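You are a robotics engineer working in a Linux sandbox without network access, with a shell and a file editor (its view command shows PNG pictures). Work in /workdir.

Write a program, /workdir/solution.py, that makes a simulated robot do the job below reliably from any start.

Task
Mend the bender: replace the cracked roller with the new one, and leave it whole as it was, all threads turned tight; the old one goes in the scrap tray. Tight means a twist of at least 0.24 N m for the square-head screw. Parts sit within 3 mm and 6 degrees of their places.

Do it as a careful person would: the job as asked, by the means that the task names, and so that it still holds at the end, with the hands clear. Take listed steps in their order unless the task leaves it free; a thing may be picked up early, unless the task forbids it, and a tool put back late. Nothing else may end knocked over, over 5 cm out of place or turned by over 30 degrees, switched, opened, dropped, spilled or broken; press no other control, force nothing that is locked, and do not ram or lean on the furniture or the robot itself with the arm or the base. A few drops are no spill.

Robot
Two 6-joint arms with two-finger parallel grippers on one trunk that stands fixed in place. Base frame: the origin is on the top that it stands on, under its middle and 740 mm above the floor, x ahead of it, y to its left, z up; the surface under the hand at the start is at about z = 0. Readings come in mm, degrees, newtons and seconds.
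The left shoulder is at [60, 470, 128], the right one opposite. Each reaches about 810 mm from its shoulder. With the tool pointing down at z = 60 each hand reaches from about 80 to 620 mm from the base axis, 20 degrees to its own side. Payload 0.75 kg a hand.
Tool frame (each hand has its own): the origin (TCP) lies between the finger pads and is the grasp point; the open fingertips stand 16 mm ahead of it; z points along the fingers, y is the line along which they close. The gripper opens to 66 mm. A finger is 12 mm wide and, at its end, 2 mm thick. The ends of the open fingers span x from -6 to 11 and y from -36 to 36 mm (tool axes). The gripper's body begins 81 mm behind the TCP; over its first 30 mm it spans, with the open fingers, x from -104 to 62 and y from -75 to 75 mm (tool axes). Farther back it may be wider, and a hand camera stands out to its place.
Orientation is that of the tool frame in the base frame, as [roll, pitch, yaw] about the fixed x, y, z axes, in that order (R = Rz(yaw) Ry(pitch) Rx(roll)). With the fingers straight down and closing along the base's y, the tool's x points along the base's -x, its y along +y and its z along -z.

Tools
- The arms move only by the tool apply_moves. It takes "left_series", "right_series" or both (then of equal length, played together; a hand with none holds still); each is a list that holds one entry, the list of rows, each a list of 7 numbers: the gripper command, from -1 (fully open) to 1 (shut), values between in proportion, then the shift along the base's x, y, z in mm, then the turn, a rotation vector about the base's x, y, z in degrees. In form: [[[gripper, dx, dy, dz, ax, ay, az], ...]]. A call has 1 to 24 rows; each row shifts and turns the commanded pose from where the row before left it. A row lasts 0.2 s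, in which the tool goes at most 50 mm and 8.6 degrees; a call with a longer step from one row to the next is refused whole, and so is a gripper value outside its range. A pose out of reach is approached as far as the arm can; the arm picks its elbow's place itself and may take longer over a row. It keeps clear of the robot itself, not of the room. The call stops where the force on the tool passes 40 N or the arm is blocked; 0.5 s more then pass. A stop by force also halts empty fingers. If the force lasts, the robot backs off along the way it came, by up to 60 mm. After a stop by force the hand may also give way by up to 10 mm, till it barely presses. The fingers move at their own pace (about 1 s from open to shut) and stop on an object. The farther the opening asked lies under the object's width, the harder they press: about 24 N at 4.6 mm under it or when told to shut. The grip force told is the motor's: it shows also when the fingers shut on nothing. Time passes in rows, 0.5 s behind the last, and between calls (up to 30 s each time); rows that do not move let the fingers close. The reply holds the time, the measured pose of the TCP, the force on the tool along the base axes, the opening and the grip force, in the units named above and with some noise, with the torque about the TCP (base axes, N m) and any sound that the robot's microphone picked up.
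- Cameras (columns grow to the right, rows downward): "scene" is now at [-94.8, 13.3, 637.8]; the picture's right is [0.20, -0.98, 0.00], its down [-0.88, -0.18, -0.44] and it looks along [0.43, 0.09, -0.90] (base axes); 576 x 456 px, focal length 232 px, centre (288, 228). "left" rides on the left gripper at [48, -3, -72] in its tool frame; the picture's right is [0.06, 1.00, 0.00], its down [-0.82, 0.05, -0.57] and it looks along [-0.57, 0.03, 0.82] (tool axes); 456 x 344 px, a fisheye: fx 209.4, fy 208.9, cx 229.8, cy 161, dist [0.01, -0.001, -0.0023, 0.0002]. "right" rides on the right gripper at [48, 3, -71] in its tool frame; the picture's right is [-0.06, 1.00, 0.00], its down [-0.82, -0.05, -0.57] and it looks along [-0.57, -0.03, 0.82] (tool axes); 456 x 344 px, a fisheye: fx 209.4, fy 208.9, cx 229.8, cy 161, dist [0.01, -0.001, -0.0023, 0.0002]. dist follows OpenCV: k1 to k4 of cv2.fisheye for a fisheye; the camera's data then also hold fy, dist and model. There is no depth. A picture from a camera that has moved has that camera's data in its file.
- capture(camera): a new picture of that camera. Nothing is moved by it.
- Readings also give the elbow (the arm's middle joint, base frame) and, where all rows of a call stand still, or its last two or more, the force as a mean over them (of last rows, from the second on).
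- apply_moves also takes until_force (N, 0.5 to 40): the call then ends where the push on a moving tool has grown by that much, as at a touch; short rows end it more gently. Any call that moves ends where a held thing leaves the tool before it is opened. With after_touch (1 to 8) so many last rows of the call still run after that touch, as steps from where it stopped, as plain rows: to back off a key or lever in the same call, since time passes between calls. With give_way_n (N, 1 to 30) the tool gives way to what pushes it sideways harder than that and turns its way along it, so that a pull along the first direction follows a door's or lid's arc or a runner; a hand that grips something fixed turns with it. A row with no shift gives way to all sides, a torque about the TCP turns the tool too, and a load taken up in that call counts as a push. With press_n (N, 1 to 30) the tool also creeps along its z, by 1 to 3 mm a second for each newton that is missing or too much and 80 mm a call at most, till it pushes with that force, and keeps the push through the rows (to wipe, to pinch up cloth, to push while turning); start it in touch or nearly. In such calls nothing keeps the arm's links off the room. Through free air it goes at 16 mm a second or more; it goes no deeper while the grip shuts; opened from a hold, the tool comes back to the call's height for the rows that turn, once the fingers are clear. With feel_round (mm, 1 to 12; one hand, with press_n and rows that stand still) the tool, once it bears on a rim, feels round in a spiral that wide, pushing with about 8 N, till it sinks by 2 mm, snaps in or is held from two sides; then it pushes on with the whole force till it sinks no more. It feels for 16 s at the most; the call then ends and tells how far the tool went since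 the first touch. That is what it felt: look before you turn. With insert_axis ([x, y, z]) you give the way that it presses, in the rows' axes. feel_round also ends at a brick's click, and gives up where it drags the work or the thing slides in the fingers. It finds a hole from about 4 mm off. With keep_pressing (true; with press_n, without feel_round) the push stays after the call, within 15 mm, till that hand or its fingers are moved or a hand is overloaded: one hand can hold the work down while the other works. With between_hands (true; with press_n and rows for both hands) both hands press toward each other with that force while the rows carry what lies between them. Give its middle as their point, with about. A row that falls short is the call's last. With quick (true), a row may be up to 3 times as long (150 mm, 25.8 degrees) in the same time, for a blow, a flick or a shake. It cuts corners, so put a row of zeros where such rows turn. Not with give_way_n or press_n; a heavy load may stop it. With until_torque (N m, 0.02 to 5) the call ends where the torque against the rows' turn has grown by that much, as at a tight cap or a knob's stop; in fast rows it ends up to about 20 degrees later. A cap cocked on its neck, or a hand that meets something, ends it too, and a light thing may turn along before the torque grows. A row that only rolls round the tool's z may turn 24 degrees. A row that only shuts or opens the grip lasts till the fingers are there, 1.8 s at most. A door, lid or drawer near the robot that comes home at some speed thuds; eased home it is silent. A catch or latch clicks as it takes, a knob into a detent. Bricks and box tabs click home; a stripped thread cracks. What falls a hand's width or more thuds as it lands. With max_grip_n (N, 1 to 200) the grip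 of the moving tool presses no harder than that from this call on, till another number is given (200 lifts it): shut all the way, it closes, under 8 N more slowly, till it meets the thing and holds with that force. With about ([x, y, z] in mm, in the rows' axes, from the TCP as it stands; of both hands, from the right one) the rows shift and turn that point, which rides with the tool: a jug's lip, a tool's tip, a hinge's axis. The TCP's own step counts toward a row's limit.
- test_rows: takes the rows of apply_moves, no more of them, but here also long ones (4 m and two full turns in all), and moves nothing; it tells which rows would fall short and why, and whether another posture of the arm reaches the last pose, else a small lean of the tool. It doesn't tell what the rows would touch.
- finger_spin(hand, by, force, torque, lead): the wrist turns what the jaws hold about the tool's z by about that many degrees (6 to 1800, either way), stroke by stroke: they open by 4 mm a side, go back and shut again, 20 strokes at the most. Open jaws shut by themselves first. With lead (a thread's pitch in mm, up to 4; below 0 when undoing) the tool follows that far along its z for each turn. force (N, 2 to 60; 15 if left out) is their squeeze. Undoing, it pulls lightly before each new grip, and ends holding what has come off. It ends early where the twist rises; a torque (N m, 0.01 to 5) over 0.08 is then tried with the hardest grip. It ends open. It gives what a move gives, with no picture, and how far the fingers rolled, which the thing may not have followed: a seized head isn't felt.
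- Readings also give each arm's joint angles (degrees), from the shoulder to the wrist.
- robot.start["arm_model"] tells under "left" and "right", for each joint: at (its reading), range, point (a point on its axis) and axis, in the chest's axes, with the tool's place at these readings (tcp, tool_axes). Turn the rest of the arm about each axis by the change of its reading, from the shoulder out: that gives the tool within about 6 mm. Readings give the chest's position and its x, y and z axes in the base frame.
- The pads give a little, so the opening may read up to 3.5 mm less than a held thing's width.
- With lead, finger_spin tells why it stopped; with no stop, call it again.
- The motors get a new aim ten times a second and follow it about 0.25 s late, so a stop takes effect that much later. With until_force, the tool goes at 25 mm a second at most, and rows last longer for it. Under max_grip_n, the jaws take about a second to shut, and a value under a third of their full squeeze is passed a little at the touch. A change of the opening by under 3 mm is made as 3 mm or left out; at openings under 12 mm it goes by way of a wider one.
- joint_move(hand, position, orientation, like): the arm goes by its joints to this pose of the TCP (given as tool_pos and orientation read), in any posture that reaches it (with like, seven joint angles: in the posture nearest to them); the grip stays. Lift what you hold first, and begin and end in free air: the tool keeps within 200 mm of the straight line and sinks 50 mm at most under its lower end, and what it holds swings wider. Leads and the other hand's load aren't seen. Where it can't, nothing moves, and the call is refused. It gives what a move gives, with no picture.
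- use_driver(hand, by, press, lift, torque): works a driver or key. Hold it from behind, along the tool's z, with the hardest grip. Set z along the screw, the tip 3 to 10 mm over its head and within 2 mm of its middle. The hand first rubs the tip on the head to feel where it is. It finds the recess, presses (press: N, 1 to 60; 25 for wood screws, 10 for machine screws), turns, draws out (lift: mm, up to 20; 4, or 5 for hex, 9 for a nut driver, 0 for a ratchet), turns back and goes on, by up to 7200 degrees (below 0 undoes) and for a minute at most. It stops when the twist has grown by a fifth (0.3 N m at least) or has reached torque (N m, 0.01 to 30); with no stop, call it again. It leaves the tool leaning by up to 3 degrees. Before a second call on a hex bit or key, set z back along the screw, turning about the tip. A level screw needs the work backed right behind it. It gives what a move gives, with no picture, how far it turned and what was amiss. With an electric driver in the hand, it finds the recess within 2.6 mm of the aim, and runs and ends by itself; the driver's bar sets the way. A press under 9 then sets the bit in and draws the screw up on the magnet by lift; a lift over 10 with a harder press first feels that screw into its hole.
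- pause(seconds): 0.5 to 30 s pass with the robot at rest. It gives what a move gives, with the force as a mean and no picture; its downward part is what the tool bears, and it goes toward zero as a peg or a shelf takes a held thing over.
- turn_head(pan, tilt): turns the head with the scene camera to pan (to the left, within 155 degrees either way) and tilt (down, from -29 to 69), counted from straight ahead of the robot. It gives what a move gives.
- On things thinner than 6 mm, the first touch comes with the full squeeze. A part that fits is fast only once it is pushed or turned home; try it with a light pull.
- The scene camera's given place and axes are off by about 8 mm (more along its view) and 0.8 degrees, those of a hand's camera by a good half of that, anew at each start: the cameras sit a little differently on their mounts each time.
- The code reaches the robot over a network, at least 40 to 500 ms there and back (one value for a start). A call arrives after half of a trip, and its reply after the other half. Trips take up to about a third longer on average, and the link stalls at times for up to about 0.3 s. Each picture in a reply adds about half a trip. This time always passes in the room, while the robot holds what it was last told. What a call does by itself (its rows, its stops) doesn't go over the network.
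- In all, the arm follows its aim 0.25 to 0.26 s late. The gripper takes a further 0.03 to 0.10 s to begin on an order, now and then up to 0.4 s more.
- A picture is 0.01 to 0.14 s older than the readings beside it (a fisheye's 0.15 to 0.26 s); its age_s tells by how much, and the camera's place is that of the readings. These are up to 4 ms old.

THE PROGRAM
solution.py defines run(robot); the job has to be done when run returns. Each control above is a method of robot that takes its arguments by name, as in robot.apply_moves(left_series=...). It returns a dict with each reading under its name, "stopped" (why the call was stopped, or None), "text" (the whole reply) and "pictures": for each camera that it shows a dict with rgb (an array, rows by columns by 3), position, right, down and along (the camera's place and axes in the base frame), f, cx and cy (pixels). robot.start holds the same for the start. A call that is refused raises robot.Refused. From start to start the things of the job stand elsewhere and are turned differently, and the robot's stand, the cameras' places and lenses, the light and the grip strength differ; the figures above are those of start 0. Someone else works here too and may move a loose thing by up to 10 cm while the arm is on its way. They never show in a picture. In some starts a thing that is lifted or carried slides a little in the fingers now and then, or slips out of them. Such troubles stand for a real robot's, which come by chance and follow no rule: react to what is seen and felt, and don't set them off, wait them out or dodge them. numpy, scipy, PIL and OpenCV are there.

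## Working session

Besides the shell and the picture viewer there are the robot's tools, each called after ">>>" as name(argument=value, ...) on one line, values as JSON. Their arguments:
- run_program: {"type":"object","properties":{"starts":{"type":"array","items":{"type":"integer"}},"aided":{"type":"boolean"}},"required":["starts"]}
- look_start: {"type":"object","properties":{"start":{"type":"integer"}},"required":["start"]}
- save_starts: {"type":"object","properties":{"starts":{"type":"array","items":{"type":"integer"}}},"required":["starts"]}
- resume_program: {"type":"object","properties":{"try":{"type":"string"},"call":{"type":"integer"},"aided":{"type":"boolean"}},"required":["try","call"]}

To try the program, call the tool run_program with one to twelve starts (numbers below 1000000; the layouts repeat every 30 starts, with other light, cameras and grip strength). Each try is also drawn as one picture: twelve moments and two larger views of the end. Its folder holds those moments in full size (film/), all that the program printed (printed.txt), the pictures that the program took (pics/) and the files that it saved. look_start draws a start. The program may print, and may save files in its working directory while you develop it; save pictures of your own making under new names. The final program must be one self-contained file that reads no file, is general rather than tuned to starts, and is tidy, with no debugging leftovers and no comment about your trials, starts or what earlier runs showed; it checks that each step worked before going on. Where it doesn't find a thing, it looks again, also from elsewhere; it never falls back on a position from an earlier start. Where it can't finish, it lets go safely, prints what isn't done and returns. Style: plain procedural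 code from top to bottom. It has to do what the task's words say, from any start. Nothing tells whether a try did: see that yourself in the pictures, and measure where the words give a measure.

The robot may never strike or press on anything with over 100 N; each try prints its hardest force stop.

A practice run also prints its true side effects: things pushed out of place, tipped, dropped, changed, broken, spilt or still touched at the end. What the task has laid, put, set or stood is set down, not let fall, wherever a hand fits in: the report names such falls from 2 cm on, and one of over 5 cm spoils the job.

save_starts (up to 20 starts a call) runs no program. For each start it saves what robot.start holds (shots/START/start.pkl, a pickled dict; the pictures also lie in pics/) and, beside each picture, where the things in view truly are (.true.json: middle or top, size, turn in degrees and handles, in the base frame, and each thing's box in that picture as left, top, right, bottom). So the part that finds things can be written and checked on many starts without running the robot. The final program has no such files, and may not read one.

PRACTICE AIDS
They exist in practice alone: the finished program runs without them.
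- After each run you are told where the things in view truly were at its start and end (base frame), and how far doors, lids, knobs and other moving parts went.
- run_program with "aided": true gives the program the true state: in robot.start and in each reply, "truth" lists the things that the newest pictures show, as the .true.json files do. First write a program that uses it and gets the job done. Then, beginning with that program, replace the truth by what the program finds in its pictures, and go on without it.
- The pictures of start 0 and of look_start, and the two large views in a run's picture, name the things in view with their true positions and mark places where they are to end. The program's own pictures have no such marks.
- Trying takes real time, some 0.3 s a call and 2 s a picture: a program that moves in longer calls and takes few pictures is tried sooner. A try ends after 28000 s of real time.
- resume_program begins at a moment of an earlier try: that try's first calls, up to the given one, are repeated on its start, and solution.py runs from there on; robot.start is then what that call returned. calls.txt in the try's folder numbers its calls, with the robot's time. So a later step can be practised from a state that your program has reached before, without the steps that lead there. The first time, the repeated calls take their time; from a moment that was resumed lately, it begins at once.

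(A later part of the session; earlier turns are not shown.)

```bash
cd /workdir && cp solution.py dev/droptest_solution.py && cp dev/final_v7.py solution.py && cat src/c_see.py src/d_find.py
```

```text
# ---------------------------------------------------------------- cameras

TABLE_COLOUR = np.array([1.15, 1.0, 0.75], np.float32)      # the wood's red, green and blue in plain light


def camera_pose(picture):
    pose = frame(picture["position"])
    axes = np.column_stack([picture["right"], picture["down"], picture["along"]])
    pose[:3, :3] = Rotation.from_matrix(axes).as_matrix()
    return pose


def lens_stretch(picture, angle):
    return 1 + sum(k * angle ** (2 * n + 2) for n, k in enumerate(picture["dist"]))


def project(picture, points):
    """The pixels of points given in the camera's axes."""
    x, y, z = np.moveaxis(np.asarray(points, float), -1, 0)
    if picture.get("model") == "fisheye":
        radius = np.hypot(x, y) + 1e-9
        angle = np.arctan2(radius, z)
        scale = angle * lens_stretch(picture, angle) / radius
    else:
        scale = 1 / np.maximum(z, 1e-6)
    return np.stack([picture["cx"] + picture["f"] * scale * x,
                     picture["cy"] + picture.get("fy", picture["f"]) * scale * y], -1)


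def pixels_of(picture, camera, points):
    return project(picture, carry(np.linalg.inv(camera), points))


def sample(image, pixels):
    """The image's values at these pixels; nan outside of it."""
    where = [pixels[..., 1], pixels[..., 0]]
    if image.ndim == 2:
        return map_coordinates(image, where, order=1, cval=np.nan)
    return np.stack([sample(image[..., k], pixels) for k in range(image.shape[2])], -1)


def plan_view(picture, middle, half, step):
    """The picture as seen from above on the level plane through middle: the grid's points and their colours."""
    axis = step * np.arange(-(half // step), half // step + 1)
    grid = np.stack(np.meshgrid(axis, axis, 0.0, indexing="ij"), -1)[:, :, 0] + middle
    return grid, sample(picture["rgb"], pixels_of(picture, picture["camera"], grid))


def colour_gains(picture):
    """The factors on red, green and blue that take out a camera's cast, judged by the table top."""
    rgb = plan_view(picture, (260, picture["camera"][1, 3], 0), 200, 8)[1].reshape(-1, 3)
    rgb = rgb[(rgb.max(1) < 245) & (rgb.min(1) > 45)]
    return TABLE_COLOUR / np.median(rgb / rgb[:, 1:2], axis=0) if len(rgb) > 100 else np.ones(3, np.float32)


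def take_picture(shop, camera):
    """A picture in true colours; each camera's first one gives its gains."""
    picture = dict(shop.robot.capture(camera=camera)["pictures"][camera])
    picture.update(rgb=np.asarray(picture["rgb"], np.float32), camera=camera_pose(picture))
    gains = shop.gains.setdefault(camera, colour_gains(picture))
    return dict(picture, rgb=np.minimum(picture["rgb"] * gains, 255 * gains.min()))


def across(picture, pose, points, tangents, normals):
    """The pixels of edge points and, for each, the picture's direction across the edge."""
    pixels = project(picture, carry(pose, points))
    along = unit(project(picture, carry(pose, points + 0.1 * tangents)) - pixels)
    sideways = np.stack([along[:, 1], -along[:, 0]], -1)
    outside = project(picture, carry(pose, points + 0.1 * normals)) - pixels
    return pixels, sideways * np.where((outside * sideways).sum(1) < 0, -1, 1)[:, None]


def profiles(image, pixels, directions, reach):
    """The image along short lines, at quarter pixels; also the distances along them."""
    distances = np.arange(-reach - 3, reach + 3.01, 0.25)
    return distances, sample(image, pixels[:, None] + distances[:, None] * directions[:, None])


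def peaks(distances, strength, weight=None):
    """For each line the distance and (weighted) height of its highest peak; 0 if it has none."""
    inner = np.nan_to_num(strength[:, 12:-12])
    before, middle, after = inner[:, :-2], inner[:, 1:-1], inner[:, 2:]
    height = np.where((middle > before) & (middle >= after), middle, 0)
    height *= 1 if weight is None else weight[:, 13:-13]
    best, lines = height.argmax(1), np.arange(len(inner))
    low, top, high = before[lines, best], middle[lines, best], after[lines, best]
    between = np.clip(0.5 * (low - high) / np.minimum(low - 2 * top + high, -1e-9), -1, 1)
    return distances[13 + best] + 0.25 * between, height[lines, best]


def slope(lines):
    return 4 * gaussian_filter1d(lines, 3, axis=1, order=1, truncate=3)


def fit(misses, values, scale, spread):
    """Robust least squares of misses(values), in pixels; values are expected within spread of 0."""
    values, stiffness = np.array(values, float), 1 / np.square(spread)
    for _ in range(4):
        miss = misses(values)
        jacobian = np.column_stack([(misses(values + 1e-3 * step) - miss) / 1e-3 for step in np.eye(len(values))])
        weighted = jacobian.T / (scale ** 2 + miss ** 2)
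        values -= np.linalg.solve(weighted @ jacobian + np.diag(stiffness), weighted @ miss + stiffness * values)
    return values, misses(values)


# ---------------------------------------------------------------- the hand camera's seat

MOUNTS = {"left": frame((47.5, -2.8, -72.3), (-28.09, -26.44, 83.64)),
          "right": frame((47.5, 2.8, -71.3), (-26.89, -28.53, 90.22))}
FINGER_EDGES = [((19.9, 28.87, -45.65), (7.88, 2.74, 14.44), 0.15, 0.97, (0, 0, 1)),
                ((-5.41, 0.95, 6.67), (-30.3, 7.89, -61.78), 0.04, 0.9, (-1, 0, 0))]


def finger_outline(width):
    """Points on the fingers' outline in the tool's axes, with its tangents and outward normals."""
    points, tangents, normals = [], [], []
    for side in ([1, -1, 1], [1, 1, 1]):
        for start, end, first, last, normal in FINGER_EDGES:
            run = np.subtract(end, start)
            for part in np.linspace(first, last, 20):
                points.append((start + run * part + [0, width / 2, 0]) * side)
                tangents.append(unit(run * side))
                normals.append(np.add(normal, (1, 0, 0) if normal[2] else (0, -1, 0)) * side)
    return np.array(points), np.array(tangents), np.array(normals, float)


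def seat_camera(name, views):
    """The hand camera's pose on its tool, from (picture, opening) pairs that show the bare fingers."""
    def tool_in_camera(values):
        return np.linalg.inv(moved(MOUNTS[name], values[:3], values[3:]))

    values = np.zeros(6)
    for reach in (22, 14, 8, 4, 2, 2):
        found = []
        for picture, width in views:
            points, tangents, normals = finger_outline(width)
            pixels, directions = across(picture, tool_in_camera(values), points, tangents, normals)
            rgb = picture["rgb"]
            image = np.log(rgb.max(2) + 40) if reach > 3 else rgb.mean(2) / 100
            distances, lines = profiles(image, pixels, directions, reach)
            distance, height = peaks(distances, slope(lines))
            good = height > 0.05
            found.append((picture, points[good], (pixels + distance[:, None] * directions)[good], directions[good]))

        def misses(values):
            return np.concatenate([((project(picture, carry(tool_in_camera(values), points)) - pixels) * directions).sum(1)
                                   for picture, points, pixels, directions in found])

        values, miss = fit(misses, values, reach / 5, [4, 3, 5, 0.3, 0.3, 0.3])
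    share = (np.abs(miss) < 0.5).sum() / (80 * len(views))
    return np.linalg.inv(tool_in_camera(values)) if share > 0.6 else None


# ---------------------------------------------------------------- the bender's plate as a landmark

PLATE = (-64.8, 64.8, -180.0, 80.0)         # from the post: least and greatest x and y
PLATE_TOP = 12.0
POST_TOP = 47.0
LABEL = (-58.7, -42.1, -133.8, -47.6)
BOLTS = [(50.6, -166.7), (-50.6, -166.7), (50.6, 67.0), (-50.6, 25.6)]


def rectangle_edges(box, height, spacing):
    """Points round a level rectangle, and the outward normals there."""
    x0, x1, y0, y1 = box
    xs, ys = np.arange(x0 + 3, x1 - 2, spacing), np.arange(y0 + 3, y1 - 2, spacing)
    edges = [((x, y, height), (0, sign, 0)) for y, sign in ((y0, -1), (y1, 1)) for x in xs]
    edges += [((x, y, height), (sign, 0, 0)) for x, sign in ((x0, -1), (x1, 1)) for y in ys]
    return np.array(edges, float).transpose(1, 0, 2)


def plate_marks(eye):
    """What shows of the plate from this place: points, normals out of the blue, and which are thin lines."""
    rim, rim_normals = rectangle_edges(PLATE, PLATE_TOP, 6.0)
    rim[((eye - rim) * rim_normals).sum(1) > 0, 2] = 0.0
    label, label_normals = rectangle_edges(LABEL, PLATE_TOP, 5.0)
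    points, normals = [rim, label], [rim_normals, -label_normals]
    around = outward(np.arange(0.0, 360, 45))
    for x, y in BOLTS:
        points.append(6 * around + (x, y, PLATE_TOP + 1))
        normals.append(-around)
    edge_count = sum(map(len, points))
    for step in range(12):
        ray, side = outward(90.0 - 15 * step), outward(180.0 - 15 * step)
        radii = np.arange(48.5 if step % 3 else 42.5, 55, 3.0)
        points.append(radii[:, None] * ray + PLATE_TOP * UP)
        normals.append(np.tile(side, (len(radii), 1)))
    points, normals = np.vstack(points), np.vstack(normals)
    return points, normals, np.arange(len(points)) >= edge_count


def blueness(rgb):
    return (rgb[..., 2] - rgb[..., 0]) / (rgb[..., 2] + rgb[..., 0] + 20)


def fit_plate(picture, camera, reaches):
    """Refine a camera pose (plate axes) on the plate's marks; returns it and how many marks agree."""
    points, normals, thin = plate_marks(camera[:3, 3])
    tangents, values = np.cross(normals, UP), np.zeros(6)

    def plate_in_camera(values):
        return np.linalg.inv(camera @ frame((0, 0, 100)) @ frame(values[:3], values[3:]) @ frame((0, 0, -100)))

    for reach in reaches:
        pixels, directions = across(picture, plate_in_camera(values), points, tangents, normals)
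        distances, lines = profiles(picture["rgb"], pixels, directions, reach)
        red, blue = lines[..., 0], blueness(lines) > 0.12
        level = gaussian_filter1d(red, 8, axis=1, truncate=1.5) + 30
        edges = slope(red) * np.roll(blue, 10, 1)
        ridges = -4 * np.gradient(slope(red), axis=1) * np.roll(blue, 12, 1) * np.roll(blue, -12, 1)
        distance, height = peaks(distances, np.where(thin[:, None], ridges, edges) / level)
        good = height > 0.04
        if good.sum() < 20:
            return camera, 0
        seen = (pixels + distance[:, None] * directions)[good]

        def misses(values):
            return ((project(picture, carry(plate_in_camera(values), points[good])) - seen) * directions[good]).sum(1)

        values, miss = fit(misses, values, reach / 5, [10, 10, 10, 4, 4, 4])
    return np.linalg.inv(plate_in_camera(values)), int((np.abs(miss) < 0.6).sum())


def find_camera(picture, guess, search):
    """The camera's pose in the plate's axes, from a guess that is good to a few pixels or, with search, rough."""
    starts = [guess]
    if search:
        starts += [guess @ frame(turn=(a, b, c)) for a in (-6, 0, 6) for b in (-6, 0, 6) for c in (-4, 4)]
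    camera = max((fit_plate(picture, start, (14, 8, 4) if search else (8, 4)) for start in starts), key=lambda f: f[1])[0]
    return fit_plate(picture, camera, (3, 2, 2))




# ---------------------------------------------------------------- searching a picture

PLATE_PATTERN = [("blue", PLATE, 2), ("blue", (-90, 90, -205, 105), -1), ("red", (-30, 30, -230, -150), 2),
                 ("yellow", (-35, 35, -35, 35), 2)]
TRAY_PATTERN = [("red", (-75, 75, -60, 60), 2), ("red", (-100, 100, -85, 85), -1), ("wood", (-75, 75, -60, 60), -1)]
RUST_PATTERN = [("rust", (-21, 21, -21, 21), 1.5), ("rust", (-36, 36, -36, 36), -0.5)]
DISC_PATTERN = [("yellow", (-19, 19, -19, 19), 1)]
KEY_PATTERN = [("yellow", (-43, 43, -15, 15), 1.5), ("yellow", (-58, 58, -30, 30), -0.5)]
LEVER_PATTERN = [("red", (-10, 10, -210, -136), 2), ("red", (-24, 24, -230, -115), -1), ("steel", (-10, 10, -134, -20), 0.2),
                 ("wood", (-10, 10, -210, 20), -0.3), ("blue", (-10, 10, -210, 20), -0.3), ("yellow", (-16, 16, -14, 26), 0.6)]
SCENE_PATTERNS = {"bench": (PLATE_PATTERN, 12, range(0, 360, 3), 0.5), "tray": (TRAY_PATTERN, 22, range(0, 180, 5), 0.45),
                  "key": (KEY_PATTERN, 108, range(0, 180, 15), 0.42), "old": (RUST_PATTERN, 24, [0], 0.35),
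                  "lever": (LEVER_PATTERN, 44, range(0, 360, 3), 0.7)}


def ramp(values, low, high):
    return np.clip((values - low) / (high - low), 0, 1)


def tints(rgb):
    """How much each pixel looks like each of the materials, from 0 to 1."""
    logs = np.log(rgb + 10)
    warm, sunny = logs[..., 0] - logs[..., 1], logs[..., 1] - logs[..., 2]
    red, yellow = ramp(warm - sunny, 0.3, 0.55), ramp(sunny - warm, 0.25, 0.45)
    shares = {"red": red, "yellow": yellow, "blue": ramp(-warm - sunny, 0.15, 0.3),
              "steel": ramp(np.abs(warm + sunny), 0.28, 0.12), "rust": ramp(warm, 0.3, 0.45) * (1 - red) * (1 - yellow),
              "wood": ramp(warm + sunny, 0.15, 0.3) * ramp(warm, 0.4, 0.3) * (1 - yellow)}
    return {name: np.nan_to_num(share).astype(np.float32) for name, share in shares.items()}


def shifted(image, offset):
    """The image's values so many cells farther on."""
    return cv2.warpAffine(image, np.float32([[1, 0, -offset[1]], [0, 1, -offset[0]]]), image.shape[::-1])


def best_match(picture, middle, half, step, pattern, headings, within=np.inf):
    """Where a pattern of coloured boxes fits best: its pose at z = 0, and its score by the first box's area."""
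    grid, rgb = plan_view(picture, middle, half, step)
    shares, too_far = tints(rgb), np.linalg.norm(grid - middle, axis=-1) > within
    centre, options = half // step, []
    for heading in headings:
        turn, score = cv2.getRotationMatrix2D((centre, centre), -heading, 1.0), -1e9 * too_far
        for tint, (x0, x1, y0, y1), weight in pattern:
            size = (int((y1 - y0) / step) | 1, int((x1 - x0) / step) | 1)
            means = cv2.blur(cv2.warpAffine(shares[tint], turn, shares[tint].shape), size)
            score += weight * (x1 - x0) * (y1 - y0) * shifted(means, np.array([x0 + x1, y0 + y1]) / 2 / step)
        place = step * (np.array(np.unravel_index(score.argmax(), score.shape)) - centre)
        options.append((frame((*middle[:2], 0), (0, 0, heading)) @ frame((*place, 0)), score.max()))
    pose, score = max(options, key=lambda option: option[1])
    return pose, score / np.diff(pattern[0][1])[[0, 2]].prod()


def best_ring(picture, middle, half, step, tint):
    """Where a roller's face of this tint fits best on the level plane through middle, and its score."""
    grid, rgb = plan_view(picture, middle, half, step)
    share, (along_x, along_y) = tints(rgb)[tint], np.gradient(np.log(rgb + 20), axis=(0, 1))
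    rays, edges, face = outward(np.arange(0.0, 360, 15)), 0.0, 0.0
    for ray in rays:
        edge = np.nan_to_num(ramp(np.linalg.norm(along_x * ray[0] + along_y * ray[1], axis=-1), 0, 0.16)).astype(np.float32)
        edges += sum(weight * shifted(edge, radius * ray / step) for radius, weight in ((25, 0.6), (11, 0.4), (18, -0.7)))
        face += shifted(share, 18 * ray / step)
    score = edges * face / len(rays) ** 2
    return grid.reshape(-1, 3)[score.argmax()], score.max()


# ---------------------------------------------------------------- fitting a part's outline

FINGER_SHAPE = [(-35.7, 8.8, -55.1), (-5.4, 0.9, 6.7), (0, 0, 16), (9, 0, 16), (19.9, 28.9, -45.6)]


def blank_fingers(picture, mount, width):
    """Blank out what the fingers hide and what lies outside the lens's circle."""
    hidden = np.zeros(picture["rgb"].shape[:2], np.uint8)
    for side in (-1, 1):
        outline = np.array(FINGER_SHAPE) + (0, width / 2, 0)
        corners = pixels_of(picture, mount, outline * (1, side, 1))
        border = [(corners[-1, 0] + side * 300, corners[-1, 1] - 40), (corners[0, 0] + side * 300, 500), (corners[0, 0], 500)]
        cv2.fillPoly(hidden, [np.vstack([corners, border]).round().astype(np.int32)], 1)
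    rows, columns = np.indices(hidden.shape)
    hidden[np.hypot(columns - hidden.shape[1] / 2, rows - hidden.shape[0] / 2) > 222] = 1
    return np.where(hidden[..., None], np.nan, picture["rgb"])


def circle_edges(radius, height, angles, middle=(0, 0)):
    """Points on a level circle and their outward normals; a radius below 0 makes it a hole."""
    normals = outward(np.array(angles, float))
    return radius * normals + (*middle, height), normals


def blanked(picture, outline):
    """The picture without what lies within this outline."""
    rim = pixels_of(picture, picture["camera"], outline)
    hidden = cv2.fillPoly(np.zeros(picture["rgb"].shape[:2], np.uint8), [rim.round().astype(np.int32)], 1)
    return dict(picture, rgb=np.where(hidden[..., None], np.nan, picture["rgb"]))


def without_disc(picture, lever):
    """The picture with the disc blanked out, for in a glare it looks like the new roller."""
    return blanked(picture, carry(lever, circle_edges(19, 54, range(0, 360, 30))[0]))


def drop_to_foot(points, normals, eye, foot):
    """Turn a top's rim into the outline of the upright body: where the side shows, its foot is the edge."""
    points[((eye - points) * normals).sum(1) > 0, 2] = foot
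    return points, normals


def roller_outline(tint):
    return lambda eye: [(*circle_edges(25, 21.3, range(0, 360, 6)), tint), (*circle_edges(-11.3, 21.7, range(0, 360, 12)), tint)]


def leaning_outline(tint):
    """The roller's face and what shows of its foot, which tells the way it leans."""
    def edges(eye):
        points, normals = circle_edges(25, 0.7, range(0, 360, 6))
        shows = (unit(eye - points) * normals).sum(1) > 0.15
        return roller_outline(tint)(eye) + [(points[shows], normals[shows], tint)]
    return edges


def disc_edges(eye, middle):
    points, normals = drop_to_foot(*circle_edges(19, 53.2, range(0, 360, 5), middle), eye, 46.8)
    clear = (unit(eye - points) * normals).sum(1) < 0.35        # the near side mirrors the dark lever
    return points[clear], normals[clear], "yellow"


def lever_outline(disc):
    """The lever's edges, with those of the disc that lies on its eye at this offset (or None)."""
    def sides(ys, height):
        return np.array([[(10.8 * side, y, height), (side, 0, 0)] for side in (-1, 1) for y in ys], float).transpose(1, 0, 2)

    def edges(eye):
        collar = np.array([[(x, -133.8, 40 + np.sqrt(110 - x * x)), (0, 1, 0)] for x in range(-8, 9)]).transpose(1, 0, 2)
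        parts = [(*sides(range(-131, -26, 3), 44.8), "steel"), (*sides(range(-198, -138, 5), 40), "red"), (*collar, "red")]
        return parts if disc is None else parts + [disc_edges(eye, disc)]
    return edges


def find_edges(picture, pose, outline, reach):
    """The outline's points that show an edge nearby, those edges' pixels and directions, and how many points are in view."""
    in_camera = np.linalg.inv(picture["camera"]) @ pose
    parts = outline(np.linalg.inv(in_camera)[:3, 3])
    points, normals = (np.vstack([part[k] for part in parts]) for k in (0, 1))
    materials = np.concatenate([[part[2]] * len(part[0]) for part in parts])
    pixels, directions = across(picture, in_camera, points, np.cross(normals, UP), normals)
    distances, lines = profiles(picture["rgb"], pixels, directions, reach)
    share = sum(shares * (materials == name)[:, None] for name, shares in tints(lines).items())
    level = gaussian_filter1d(np.nan_to_num(lines.mean(-1), nan=100), 6, axis=1) + 30
    strength = np.linalg.norm(slope(lines), axis=-1) / level
    distance, height = peaks(distances, strength, np.roll(share, 8, 1) * (1 - 0.6 * np.roll(share, -8, 1)))
    good, in_view = height > 0.04, np.isfinite(strength[:, len(distances) // 2])
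    return points[good], (pixels + distance[:, None] * directions)[good], directions[good], in_view.sum()


def fit_outline(pictures, guess, outline, pivot, spread):
    """Refine a part's pose on its edges; returns it and the share of the edges in view that agree.

    The spread tells how far it may shift and turn about the pivot, in its own axes."""
    def pose_for(values):
        return guess @ frame(pivot + values[:3], values[3:]) @ frame(np.negative(pivot))

    def misses(values):
        pose = pose_for(values)
        return np.concatenate([((pixels_of(picture, picture["camera"], carry(pose, points)) - pixels) * directions).sum(1)
                               for picture, (points, pixels, directions, _) in zip(pictures, found)])

    values = np.zeros(6)
    for reach in (10, 7, 5, 3, 2, 2):
        found = [find_edges(picture, pose_for(values), outline, reach) for picture in pictures]
        values, miss = fit(misses, values, max(reach / 4, 0.6), spread)
    return pose_for(values), (np.abs(miss) < 0.9).sum() / max(30, sum(edges[3] for edges in found))
```

```bash
cd /workdir && cat src/e_room.py src/f_look.py
```

```text
# ---------------------------------------------------------------- room for the hands

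def block(pose, half_x, half_y, radius, top):
    """Something that stands on the table: a rounded rectangle and its height."""
    return frame(pose[:3, 3] * (1, 1, 0), (0, 0, heading_of(pose))), np.array([half_x, half_y]), radius, top


def obstacles(shop, without=()):
    bench, lever = shop.bench, shop.lever
    things = {
        "pole": [block(frame(), 0, 0, 22, 900), block(frame(), 0, 0, 50, 25)],
        "plate": [block(bench @ frame((0, -50, 0)), 65, 130, 0, PLATE_TOP - 5), block(bench @ frame((0, -120, 0)), 25, 7, 0, 34),
                  block(bench @ frame((-46, 62, 0)), 8, 18, 0, 42), block(bench, 0, 0, 10, POST_TOP)],
        "lever": [block(lever @ frame((0, -106, 0)), 0, 106, 11, 51), block(lever, 0, 0, 22, 56), block(lever, 0, 0, 12, 76)],
        "tray": [block(shop.tray @ frame((x, y, 0)), 73 * (x == 0), 58 * (y == 0), 3, 35)
                 for x, y in ((73, 0), (-73, 0), (0, 58), (0, -58))],
        "key": [] if shop.key is None else [block(shop.key, 0, 0, 40, 28), block(shop.key, 32, 0, 16, 118)]}
    things.update({age: [block(pose, 0, 0, 25, pose[2, 3] + 22)] for age, pose in shop.rollers.items()})
    return [part for name, parts in things.items() if name not in without for part in parts]


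def tall_things(shop):
    return [thing for thing in obstacles(shop) if thing[3] > 100]


def hand_points(width):
    """Points on the outside of the fingers, the rail, both cameras and the wrist, in the tool's axes."""
    fingers = [(x, side * (width / 2 + y), z) for side in (-1, 1)
               for xs, ys, z in (((-2, 8), (2,), TIP), ((-13, 14), (4, 16), -15), ((-25, 20), (8, 30), -45))
               for x in xs for y in ys]
    rail = [(x, y, -81) for x in (-28, 28) for y in range(-75, 76, 25)]
    cameras = [(x, y, -81) for x in (-104, -78, -52) for y in (-25, 0, 25)] + [(62, 0, -60), (48, -14, -60), (48, 14, -60)]
    wrist = [40 * way + z * UP for way in outward(np.arange(0.0, 360, 90)) for z in (-115, -150, -185)]
    return np.array(fingers + rail + cameras + wrist, float)


def gaps_to(points, thing):
    pose, half, radius, _ = thing
    return np.linalg.norm(np.maximum(np.abs(carry(np.linalg.inv(pose), points)[..., :2]) - half, 0), axis=-1) - radius


def elbow_room(points, things):
    """The least sideways gap between these points and the things that reach up to them."""
    return min(np.where(points[:, 2] < thing[3] + 5, gaps_to(points, thing), 99).min() for thing in things)


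def best_pose(shop, arms, poses, things):
    """Of these tool poses the one with the most room, and the arm for it; None if there is no room."""
    options = []
    for arm in arms:
        for pose in poses:
            joints = posture(arm, pose)
            if joints is not None and posture(arm, lifted(pose, 110 - pose[2, 3])) is not None:
                points = carry(pose, hand_points(OPENING))
                room = elbow_room(points, things)
                far_out = max(0.0, points[:, 0].max() - shop.bench[0, 3] - 130)
                if room > 2:
                    options.append((min(room, 25) - 0.02 * abs(joints[5]) - 0.1 * far_out + 0.1 * min(joints[2], 60), arm, pose))
    return max(options, key=lambda option: option[0])[1:] if options else None


def clearing(poses, points, things):
    """How far each tool pose has to rise for these points to pass over the low things, and how they crowd the tall ones."""
    placed = np.einsum("nij,mj->nmi", poses[:, :3, :3], points) + poses[:, None, :3, 3]
    rises, crowding = np.maximum(0, PLATE_TOP + 8 - placed[..., 2].min(1)), 0.0
    for thing in things:
        gaps, top = gaps_to(placed, thing), thing[3]
        if top > CRUISE:
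            crowding += np.maximum(0, 22 - gaps).sum()
        else:
            rises = np.maximum(rises, np.where(gaps < 20, top + 13 - placed[..., 2], 0).max(1))
    return rises, crowding


def low_way(arm, end, points, things):
    """Tool poses to just over the end, round the tall things and close over the low ones."""
    start = tool_pose(arm)
    count = 4 + int(max(level_gap(start, end) / 16, abs(sweep_turn(arm, start, end)) / 6))
    poses = sweep(arm, start, end, np.zeros((count, 3)))
    first, last = start[:3, 3].copy(), end[:3, 3].copy()
    first[2] = last[2] = min(first[2], last[2])
    parts, options = np.linspace(0, 1, count)[:, None], []
    for bow in [(x, y, 0) for x in range(-160, 161, 40) for y in range(-160, 161, 40)]:
        poses[:, :3, 3] = first + (last - first) * parts + np.sin(np.pi * parts) * bow
        rises, crowding = clearing(poses, points, things)
        rises = (maximum_filter1d(rises, 3) - 14.0 * np.abs(np.arange(count) - np.arange(count)[:, None])).max(1)
        places = poses[:, :3, 3] + rises[:, None] * UP
        lengths = np.linalg.norm(np.diff(places, axis=0), axis=1)
        reach = np.linalg.norm((places - arm.points[1])[:, :2], axis=1) + 0.4 * np.maximum(places[:, 2] - 110, 0)
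        strays = (reach > max(565, reach[0], reach[-1])) | (reach < 190) | (places[:, 0] > max(400, first[0], last[0]))
        options.append((lengths @ (1 + rises[1:] / 25) + 100 * crowding + 1e4 * strays.sum(), places))
    poses[:, :3, 3] = min(options, key=lambda option: option[0])[1]
    return list(poses)


# ---------------------------------------------------------------- looking for the things

PARKED = {"left": pointing_down((230, 400, 230), 180), "right": pointing_down((230, -400, 230), 180)}
HEAD_VIEWS = [(0, 66), (35, 62), (-35, 62), (0, 52)]
HAND_VIEWS = [pointing_down((x, y, 210), heading) for x, heading in ((330, 0), (260, 180)) for y in (110, -110)]
CALLED = {"bench": "the bender", "lever": "the lever", "tray": "the scrap tray", "old": "the old roller", "new": "the new roller"}
TINTS = {"old": "rust", "new": "steel"}
STAR = np.vstack([np.zeros(3), outward(np.array([0.0, 180, 60, 240, 120, 300]))])       # a place, and ways to try from it


def park(arm):
    if level_gap(tool_pose(arm), PARKED[arm.name]) > 20:
        travel(arm, PARKED[arm.name])


def use(shop, arm):
    """Send the other arm out of the way."""
    for other in shop.arms:
        if other is not arm:
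            park(other)
    return arm


def nearest_arm(shop, pose):
    return min(shop.arms, key=lambda arm: np.linalg.norm((arm.points[1] - pose[:3, 3])[:2]))


def spot(picture, name):
    """The rough pose of a thing anywhere on the table; None if the picture does not show it."""
    if name == "new":
        place, score = best_ring(picture, (50, 0, 22), 520, 2, "steel")
        return frame(place * (1, 1, 0)) if score > 0.48 else None
    pattern, height, headings, least = SCENE_PATTERNS[name]
    pose, score = best_match(picture, (220, 0, height), 540, 3, pattern, headings)
    if name == "bench":
        pose = best_match(picture, carry(pose, height * UP), 220, 1, pattern, heading_of(pose) + np.arange(-4, 4.1, 0.5))[0]
    return pose if score > least else None


def spot_new_steel(picture, before):
    """The place where steel has turned up since an earlier picture; None if there is none."""
    (grid, now), (_, then) = (plan_view(view, (220, 0, 40), 420, 3) for view in (picture, before))
    gain = cv2.blur(tints(now)["steel"] - tints(then)["steel"], (11, 11))
    note('gain', gain.max(), grid.reshape(-1, 3)[gain.argmax()])
    return frame(grid.reshape(-1, 3)[gain.argmax()] * (1, 1, 0)) if gain.max() > 0.25 else None


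def hand_picture(shop, arm):
    """A picture of the hand's camera, once the arm has come to rest."""
    for _ in range(3):
        before = arm.read
        rest(arm)
        if np.linalg.norm((arm.read - before)[:3, 3]) < 1.0:
            break
    picture = take_picture(shop, arm.name)
    return dict(picture, rgb=blank_fingers(picture, arm.mount, arm.width), camera=tool_pose(arm) @ arm.mount)


def table_views(shop, with_hands):
    """One picture of the table after another: from the head, turned this way and that, then from the hands."""
    for arm in shop.arms:
        park(arm)
    for view in HEAD_VIEWS:
        if view != shop.head:
            shop.robot.turn_head(pan=view[0], tilt=view[1])
            shop.robot.pause(seconds=0.5)
            shop.head = view
        picture = take_picture(shop, "scene")
        yield dict(picture, camera=moved(picture["camera"], shop.scene_error))
    for pose in HAND_VIEWS if with_hands else []:
        arm = use(shop, nearest_arm(shop, pose))
        set_jaws(arm, OPENING)
        travel(arm, pose)
        yield hand_picture(shop, arm)


def search_table(shop, name, needed=True):
    """The rough pose of a thing on the table; None if it is neither found nor needed."""
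    for picture in table_views(shop, needed or name == "new"):
        pose = spot(without_disc(picture, shop.lever) if name == "new" else picture, name)
        note('spot', name, None if pose is None else pose[:3, 3], None if pose is None else round(heading_of(pose), 1))
        if pose is not None:
            return pose
    if name == "new" and shop.backdrop:         # on its rim it shows no ring
        pose = spot_new_steel(next(table_views(shop, False)), shop.backdrop)
    if needed and pose is None:
        raise Trouble(f"no camera finds {CALLED[name]}")
    return pose


def look(shop, arm):
    """A picture of the hand's camera. Over the plate it also teaches the arm its joints' offsets."""
    picture = hand_picture(shop, arm)
    tool = np.linalg.inv(shop.bench) @ tool_pose(arm)
    count = 0
    if abs(tool[0, 3]) < 85 and -195 < tool[1, 3] < 95:
        for search in (False, True) if arm.taught else (True,):
            camera, count = find_camera(picture, tool @ arm.mount, search)
            seen = camera @ np.linalg.inv(arm.mount)
            joints = inverse(arm, shop.bench @ seen, arm.joints + arm.offset)
            as_expected = arm.taught and np.linalg.norm((seen - tool)[:3, 3]) < 9
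            if count >= (50 if as_expected else 100) and joints is not None:
                arm.offset, arm.taught = joints - arm.joints, True
                break
    picture["camera"] = tool_pose(arm) @ arm.mount
    note_look(shop, arm, count, tool)
    return picture


def look_from(shop, arm, pose):
    """Look from this pose or, after a setback, from another side of it each time."""
    travel(arm, within_reach(arm, moved(pose, 20 * STAR[shop.setbacks % len(STAR)])))
    return look(shop, arm)


def see_roller(picture, age, near, half, heights, tilt, sureness=0.0):
    """The roller's pose, if it lies near this one at one of these heights above it; else None."""
    place, score = max((best_ring(picture, near[:3, 3] + (22 + height) * UP, half, 1, TINTS[age]) for height in heights),
                       key=lambda ring: ring[1])
    guess = near.copy()
    guess[:3, 3] = place - 22 * near[:3, 2]
    pose, share = fit_outline([picture], guess, roller_outline(TINTS[age]), 22 * UP, (8, 8, 6, tilt, tilt, 0.01))
    note_part(age, pose, score, share)
    return pose if score > 0.2 and share > 0.5 and score * share > sureness else None


def see_leaning_roller(picture, age, near):
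    """The roller's pose, if it leans on something near this place; else None."""
    faces = [best_ring(picture, near[:3, 3] + height * UP, 45, 1, TINTS[age])[0] for height in (31, 43, 55)]
    fits = []
    for way in outward(np.arange(0.0, 360, 30)):
        rings = []
        for slant in [frame(face, tilt * way) for face in faces for tilt in (24, 43, 60)]:
            view = dict(picture, camera=np.linalg.inv(slant) @ picture["camera"])
            place, score = best_ring(view, np.zeros(3), 42, 1, TINTS[age])
            rings.append((score, slant @ frame(place - 22 * UP)))
        for _, guess in sorted(rings, key=lambda ring: -ring[0])[:2]:
            fits.append(fit_outline([picture], guess, leaning_outline(TINTS[age]), 22 * UP, (8, 8, 8, 10, 10, 0.01)))
    pose, share = max(fits, key=lambda found: found[1])
    note_part(age, pose, -1, share)
    return pose if share > 0.62 and pose[2, 2] < np.cos(np.radians(12)) else None


def see_roller_on_rim(shop, picture, age, near):
    """The roller's pose, if it stands on its rim near this place, on the table or the plate; else None."""
    x, y, _ = carry(np.linalg.inv(shop.bench), near[:3, 3])
    floor = PLATE_TOP if PLATE[0] < x < PLATE[1] and PLATE[2] < y < PLATE[3] else 0.0
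    bar = [(11 * side, y, 45) for side in (-1, 1) for y in range(-135, 1, 27)[::side]]
    for steel in (carry(shop.lever, bar), carry(shop.bench, circle_edges(10, POST_TOP, range(0, 360, 30))[0])):
        picture = blanked(picture, steel)
    pattern = [(TINTS[age], (-11, 11, -23, 23), 1.6), (TINTS[age], (-23, 23, -35, 35), -0.6)]
    middle, score = best_match(picture, carry(near, (floor + 36) * UP), 70, 1, pattern, range(0, 180, 5), 30)
    middle = lifted(middle, floor + 25)
    stands_free = elbow_room(middle[None, :3, 3], obstacles(shop, without=[age])) > 5
    note_part(age, middle @ frame((-11, 0, 0), (0, 90, 0)), score, heading_of(middle))
    return middle @ frame((-11, 0, 0), (0, 90, 0)) if score > 0.5 and stands_free else None


def see_tray(picture, near):
    pose, score = best_match(picture, carry(near, 33 * UP), 220, 2, TRAY_PATTERN, heading_of(near) + np.arange(-40, 41, 5))
    note('see tray', pose[:3, 3], score)
    if score < 0.3:
        raise Trouble("the scrap tray does not show under the hand")
    return pose


def see_disc(picture, lever):
    """The disc's offset from the middle of the lever's eye; None if it does not lie there."""
    place, score = best_match(picture, carry(lever, 53 * UP), 44, 1, DISC_PATTERN, [0])
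    guess = moved(lever, (place[:3, 3] - carry(lever, 53 * UP)) * (1, 1, 0))
    pose, share = fit_outline([picture], guess, lambda eye: [disc_edges(eye, (0, 0))], 53 * UP, (8, 8, 0.01, 0.01, 0.01, 0.01))
    note_part('disc', pose, score, share)
    return (np.linalg.inv(lever) @ pose)[:2, 3] if score > 0.3 and share > 0.4 else None


def see_lever(pictures, guess, disc, spread):
    pose, share = fit_outline(pictures, guess, lever_outline(disc), np.array([0, -64, 40]), spread)
    note_part('lever', pose, 0, share)
    return pose if share > 0.5 else None
```

```bash
cd /workdir && sed -n 1,350p src/g_job.py
```

```text
# ---------------------------------------------------------------- handling

def check_way(arm, stopped):
    if stopped:
        raise Trouble(f"the {arm.name} hand was stopped: {stopped}")


def check_grip(arm, width, stopped=None):
    if abs(arm.width - width) > 3.5:
        arm.held, arm.load = None, 0.0
        raise Trouble(f"the {arm.name} jaws stand at {arm.width} mm instead of {width} mm")
    check_way(arm, stopped)


def held_pose(arm):
    return tool_pose(arm) @ arm.held


def put(arm, pose, stride=5.0):
    """Take the held part in a straight line to this pose."""
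    return go(arm, pose @ np.linalg.inv(arm.held), stride)


def come_down(arm, grip):
    check_way(arm, go(arm, grip, 6.0))
    if tool_pose(arm)[2, 3] > grip[2, 3] + 6:
        raise Trouble(f"the {arm.name} fingers stand on something")


def let_go(arm, width, height=30.0):
    set_jaws(arm, width)
    arm.held, arm.load = None, 0.0
    go(arm, within_reach(arm, lifted(tool_pose(arm), height)), 8.0)


def free_hand(arm):
    """Lower what the hand holds till it rests, let go and rise."""
    if arm.held is not None:
        go(arm, lifted(tool_pose(arm), -held_pose(arm)[2, 3] - 4), 4.0, until_force=14)
    if arm.held is not None or tool_pose(arm)[2, 3] < 100:
        let_go(arm, min(OPENING, max(arm.width + 14, 44)), 45)


def line_up(arm, hover, mouth, width, see_held):
    """Bring the held part to this pose, judged by the lower end of its bore, which is so high above its origin.

    Returns what see_held gave last."""
    for _ in range(6):
        check_grip(arm, width, settle(arm, hover @ np.linalg.inv(arm.held)))
        seen = see_held()
        miss = carry(held_pose(arm), mouth * UP) - carry(hover, mouth * UP)
        note('hover', miss, turn_between(hover, held_pose(arm)))
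        if np.linalg.norm(miss[:2]) < 1.0 and np.linalg.norm(turn_between(hover, held_pose(arm))) < 2.0:
            break
    return seen


# ---------------------------------------------------------------- getting to know the place

def survey(shop):
    """Find the bender, and measure each hand's camera and each arm's errors on its plate."""
    for arm in shop.arms:
        set_jaws(arm, OPENING)
        park(arm)
        rest(arm)
        seat = seat_camera(arm.name, [(take_picture(shop, arm.name), arm.width)])
        note('seat', seat is not None)
        arm.mount, arm.taught = arm.mount if seat is None else seat, False
    shop.bench = search_table(shop, "bench")
    last = nearest_arm(shop, shop.bench)
    for trust, arm in zip((0.9, 0.5), sorted(shop.arms, key=lambda arm: arm is last)):
        near_end = min((shop.bench @ frame((0, y, 170)) for y in (0, -110)), key=lambda end: level_gap(end, PARKED[arm.name]))
        look_from(shop, use(shop, arm), pointing_down(near_end[:3, 3], 180))
        if not arm.taught:
            raise Trouble(f"the {arm.name} hand's camera does not make out the bender")
        error = trust * (arm.read - tool_pose(arm))[:3, 3] * (1, 1, 0)
        arm.offset = inverse(arm, moved(tool_pose(arm), error), arm.joints) - arm.joints
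        shop.bench, shop.scene_error = moved(shop.bench, error), shop.scene_error + error
        note('bench', shop.bench[:3, 3], arm.offset)
    shop.lever, shop.rollers = shop.bench, {"old": lifted(shop.bench, PLATE_TOP)}
    return True


# ---------------------------------------------------------------- the screw

PITCH = 1.25
THREAD = 4.2 * 360          # degrees from tight to free
HEAD_WIDTH = 10.8           # what the jaws read on the square head's flats
TIGHT_GRIP = 77.5           # the TCP's height on the head of the tight screw
LOOSE_GRIP = 82.5           # and on the head of the loose one


def screw_grip(shop, heading, height, aside=0.5):
    return shop.bench @ pointing_down((0, 0, height), heading) @ frame((-aside, 0, 0))


def stroke_ends(shop, arm):
    """The least and the greatest heading over the screw that the wrist allows, a multiple of 90 degrees apart."""
    ahead = 180 - heading_of(shop.bench)
    wrist, turned = (posture(arm, screw_grip(shop, ahead + more, 100), 10)[5] for more in (0, 1))
    headings = [heading for heading in range(-360, 721, 90) if abs(wrist + (heading - ahead) * (turned - wrist)) < 166]
    return headings[0], headings[-1]


def come_down_on_screw(shop, arm, grip, tolerance, opening=46):
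    hover = lifted(grip, 97 - grip[2, 3])
    set_jaws(arm, opening)
    for _ in range(4):
        settle(arm, hover)
        look(shop, arm)
        if level_gap(tool_pose(arm), hover) > tolerance:
            settle_within(arm, hover, tolerance)
        go(arm, grip, 5.0)
        if level_gap(tool_pose(arm), grip) < tolerance + 0.4 and abs(tool_pose(arm)[2, 3] - grip[2, 3]) < 2.0:
            return
        go(arm, hover, 8.0)
    come_down(arm, grip)


def shut_on_head(arm):
    """Shut the jaws on the screw; where they catch its corners or its wider flange, again from aslant and higher up."""
    set_jaws(arm, 0)
    for _ in range(2):
        if arm.width < HEAD_WIDTH + 3.5:
            return
        note('flange', arm)
        aslant = np.copysign(30, -arm.joints[5] * forward(arm, arm.joints)[1][5, 5])        # away from the wrist's end
        set_jaws(arm, 34)
        check_way(arm, settle(arm, lifted(tool_pose(arm), 2.5)) or roll(arm, aslant))
        set_jaws(arm, 0)
        check_way(arm, roll(arm, -aslant))


def grip_afresh(shop, arm, heading, back, height):
    """Open the jaws, turn them back by so much to this heading and shut them on the head again."""
    set_jaws(arm, 40)
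    check_way(arm, roll(arm, back))
    grip = screw_grip(shop, heading, height)
    for _ in range(4):
        check_way(arm, settle(arm, grip))
        if level_gap(tool_pose(arm), grip) < 2.0 and abs(tool_pose(arm)[2, 3] - height) < 2.0:
            break
    shut_on_head(arm)


def undo_screw(shop):
    """Turn the screw out of its thread. It stays standing in the disc."""
    arm = use(shop, nearest_arm(shop, shop.bench))
    first, last = stroke_ends(shop, arm)
    look_from(shop, arm, screw_grip(shop, first, 130))
    come_down_on_screw(shop, arm, screw_grip(shop, first, TIGHT_GRIP + min(5.0, PITCH * shop.undone / 360)), 1.2)
    shut_on_head(arm)
    while True:
        rise = PITCH * np.clip(THREAD - shop.undone - 180, 0, last - first) / 360
        check_grip(arm, HEAD_WIDTH, roll(arm, last - first, rise))
        shop.undone += last - first
        note('undo', shop.undone, arm)
        if shop.undone > THREAD + 270:
            break
        grip_afresh(shop, arm, first, first - last, min(LOOSE_GRIP, TIGHT_GRIP + PITCH * shop.undone / 360))
    shop.undone = THREAD
    let_go(arm, 40)
    return True


def centre_disc(shop, arm, heading):
    """If the disc lies off the post, shut the jaws on it along that way, which pushes it to the middle."""
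    for _ in range(5):
        sights = (see_disc(look_from(shop, arm, screw_grip(shop, heading + turn, 130)), shop.bench) for turn in (0, 90, -90))
        offset = next((sight for sight in sights if sight is not None), None)
        if offset is None:
            raise Trouble("the disc does not show on the lever")
        if np.linalg.norm(offset) < 2.5:
            return
        across_it = heading + wrap(np.degrees(np.arctan2(offset[1], offset[0])) + 90 - heading, 180)
        travel(arm, screw_grip(shop, across_it, 110))
        come_down_on_screw(shop, arm, screw_grip(shop, across_it, 66, 4), 1.0, OPENING)
        set_jaws(arm, 34)
        note('disc', arm)
        let_go(arm, OPENING, 35)


def centre_screw(shop, arm, heading, nudge):
    """Shut the jaws on the loose screw from two sides in turn, which stands it upright over its hole."""
    found = 0
    for side in (-90, 0) * 3:
        come_down_on_screw(shop, arm, moved(screw_grip(shop, heading + side, LOOSE_GRIP), nudge), 0.7)
        set_jaws(arm, 0)
        if arm.width > HEAD_WIDTH + 1.5:
            set_jaws(arm, 26)
            roll(arm, -25)
            set_jaws(arm, 0)
            roll(arm, 25)
        note('flats', arm)
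        found = found + 1 if abs(arm.width - HEAD_WIDTH) < 1.5 else 0
        if found >= 2 and side == 0:
            return
        let_go(arm, 46, 16)
    raise Trouble("the jaws do not find the screw's head")


def run_screw_in(shop):
    """Start the screw in its thread and turn it down till it bears on the disc."""
    if shop.attempt and not put_lever_back(shop):
        return False
    arm = use(shop, nearest_arm(shop, shop.bench))
    last, first = stroke_ends(shop, arm)
    centre_disc(shop, arm, (first + last) / 2)
    look_from(shop, arm, screw_grip(shop, first - 90, 130))
    centre_screw(shop, arm, first, 1.1 * STAR[max(0, shop.attempt - 1) % len(STAR)])
    go(arm, lifted(tool_pose(arm), -3), 2.0)
    for turned in range(0, int(THREAD + 720), first - last):
        if turned:
            grip_afresh(shop, arm, first, first - last, max(TIGHT_GRIP, LOOSE_GRIP - PITCH * turned / 360))
        stopped = roll(arm, last - first, -PITCH * (first - last) / 360, 12.0, until_torque=0.15)
        note('in', turned, arm, stopped)
        check_grip(arm, HEAD_WIDTH)
        shop.undone -= first - last
        if stopped:
            shop.flats = heading_of(np.linalg.inv(shop.bench) @ tool_pose(arm))
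            let_go(arm, 40)
            return shop.undone < 360 or not undo_screw(shop)
    raise Trouble("the screw has not taken its thread")


def tighten_screw(shop):
    """Twist the screw till the torque, less the wrist's own friction, is well over what is asked."""
    arm = use(shop, nearest_arm(shop, shop.bench))
    middle = np.mean(stroke_ends(shop, arm))
    heading = middle + wrap(shop.flats - middle, 90)
    travel(arm, screw_grip(shop, heading + 12, 105))
    friction = []
    for _ in range(3):
        roll(arm, -4)
        friction.append(arm.torque[2])
    come_down_on_screw(shop, arm, screw_grip(shop, heading, TIGHT_GRIP, (1.5, 0.5, 2.5)[shop.attempt % 3]), 0.8)
    shut_on_head(arm)
    if abs(arm.width - HEAD_WIDTH) > 1.5:
        shop.flats += 15 if arm.width > HEAD_WIDTH else 0
        raise Trouble("the jaws are not on the flats of the screw's head")
    twist = 0.0
    note('flats', np.array(friction) * 100, arm)
    for _ in range(20):
        roll(arm, -4)
        note('tight', arm)
        twist = max(twist, arm.torque[2] - max(0.0, np.mean(friction)))
        if arm.width < HEAD_WIDTH + 0.7:
            shop.flats = heading_of(np.linalg.inv(shop.bench) @ tool_pose(arm))
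        if twist > 0.42 or arm.width > HEAD_WIDTH + 1.6:        # the head's corners prise the jaws apart
            break
    roll(arm, 3)
    let_go(arm, 40)
    print(f"The screw was twisted with {twist:.2f} N m.")
    return twist > (0.36 if shop.attempt < 2 else 0.29)


# ---------------------------------------------------------------- the lever, with the disc and the screw riding on its eye

BAR_WIDTH = 21.7
LEVER_GRIP = pointing_down((0, -64, 51), 270) @ frame((-2, 0, 0))       # in the lever's axes, where it balances
ASIDE = frame((70, -14, -0.5), (0, 0, -29))                             # on its rest and its pin, clear of the post


def find_lever(shop):
    """Measure the lever and its disc from two sides; the arm is left over the place to grip."""
    arm = use(shop, nearest_arm(shop, shop.lever @ LEVER_GRIP))
    set_jaws(arm, OPENING)
    side = min((0, 180), key=lambda side: abs(wrap(heading_of(shop.lever) + side - 180)))
    level = frame(shop.lever[:3, 3] * (1, 1, 0), (0, 0, heading_of(shop.lever)))
    pictures = [look_from(shop, arm, level @ pointing_down((0, -95, 140), side) @ frame((-8, 0, 0)))]
    guess, score = best_match(pictures[0], carry(level, (0, -95, 46)), 230, 2, LEVER_PATTERN, range(0, 360, 2))
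    note('lever match', score)
    lever = see_lever(pictures, guess, None, (6, 6, 0.5, 0.3, 0.1, 3)) if score > 0.4 else None
    if lever is None:
        shop.lever = search_table(shop, "lever")
        raise Trouble("the lever is not where it was left")
    shop.lever = lever
    pictures.append(look_from(shop, arm, lifted(lever @ LEVER_GRIP, 55)))
    cocked = see_lever(pictures, lever, None, (6, 6, 6, 4, 0.1, 3))
    lever = cocked if cocked is not None and cocked[2, 3] > 4 else see_lever(pictures, lever, None, (6, 6, 0.3, 0.3, 0.1, 3))
    if lever is None:
        raise Trouble("the lever's outline does not show")
    shop.lever, shop.disc = lever, see_disc(pictures[0], lever)
    return arm


def see_held_lever(shop, arm):
    picture = look(shop, arm)
    lever = see_lever([picture], held_pose(arm), shop.disc, (1, 0.05, 0.5, 4, 0.05, 2))
    if lever is not None:
        arm.held = np.linalg.inv(tool_pose(arm)) @ lever
    shop.lever = held_pose(arm)


def lift_lever(shop, arm):
    """Grip the lever and lift it level till its eye is above the post."""
    grip = shop.lever @ LEVER_GRIP
    set_jaws(arm, 48)
    settle_within(arm, lifted(grip, 22), 2.0)
    come_down(arm, grip)
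    check_grip(arm, BAR_WIDTH, set_jaws(arm, 0))
    look(shop, arm)
    arm.held, arm.load = np.linalg.inv(tool_pose(arm)) @ shop.lever, 5.4
    level = frame(shop.lever[:3, 3] * (1, 1, 0), (0, 0, heading_of(shop.lever)))
    for height in (26, 30, 34):
        check_grip(arm, BAR_WIDTH, put(arm, lifted(level, height)))
        see_held_lever(shop, arm)
        if shop.lever[2, 3] > 20:
            return True
    check_grip(arm, BAR_WIDTH, put(arm, level))
    let_go(arm, 48)
    return False


def put_lever_aside(shop, arm):
    aside = shop.bench @ ASIDE
    check_grip(arm, BAR_WIDTH, put(arm, lifted(aside, 25), 10.0))
    see_held_lever(shop, arm)
    check_grip(arm, BAR_WIDTH, put(arm, lifted(aside, -3)))
    shop.lever = held_pose(arm)
    let_go(arm, 48)


def lies_at(lever, goal, slack, angle):
    return level_gap(lever, goal) < slack and abs(wrap(heading_of(lever) - heading_of(goal))) < angle and lever[2, 3] < 4


def take_lever_off(shop):
    arm = find_lever(shop)
    if lies_at(shop.lever, shop.bench @ ASIDE, 12, 10):
        return True
    if lift_lever(shop, arm):
        put_lever_aside(shop, arm)
    else:
        shop.undone = THREAD - 360
        undo_screw(shop)
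    return False


def straighten_lever(shop, arm):
    """Shut the jaws on the bar where it should lie, which swings it there about the post."""
    grip = shop.bench @ frame((0, -32, 3)) @ LEVER_GRIP
    set_jaws(arm, OPENING)
    travel(arm, lifted(grip, 22))
    look(shop, arm)
    settle_within(arm, lifted(grip, 22), 0.8)
    come_down(arm, grip)
    set_jaws(arm, 17)
```

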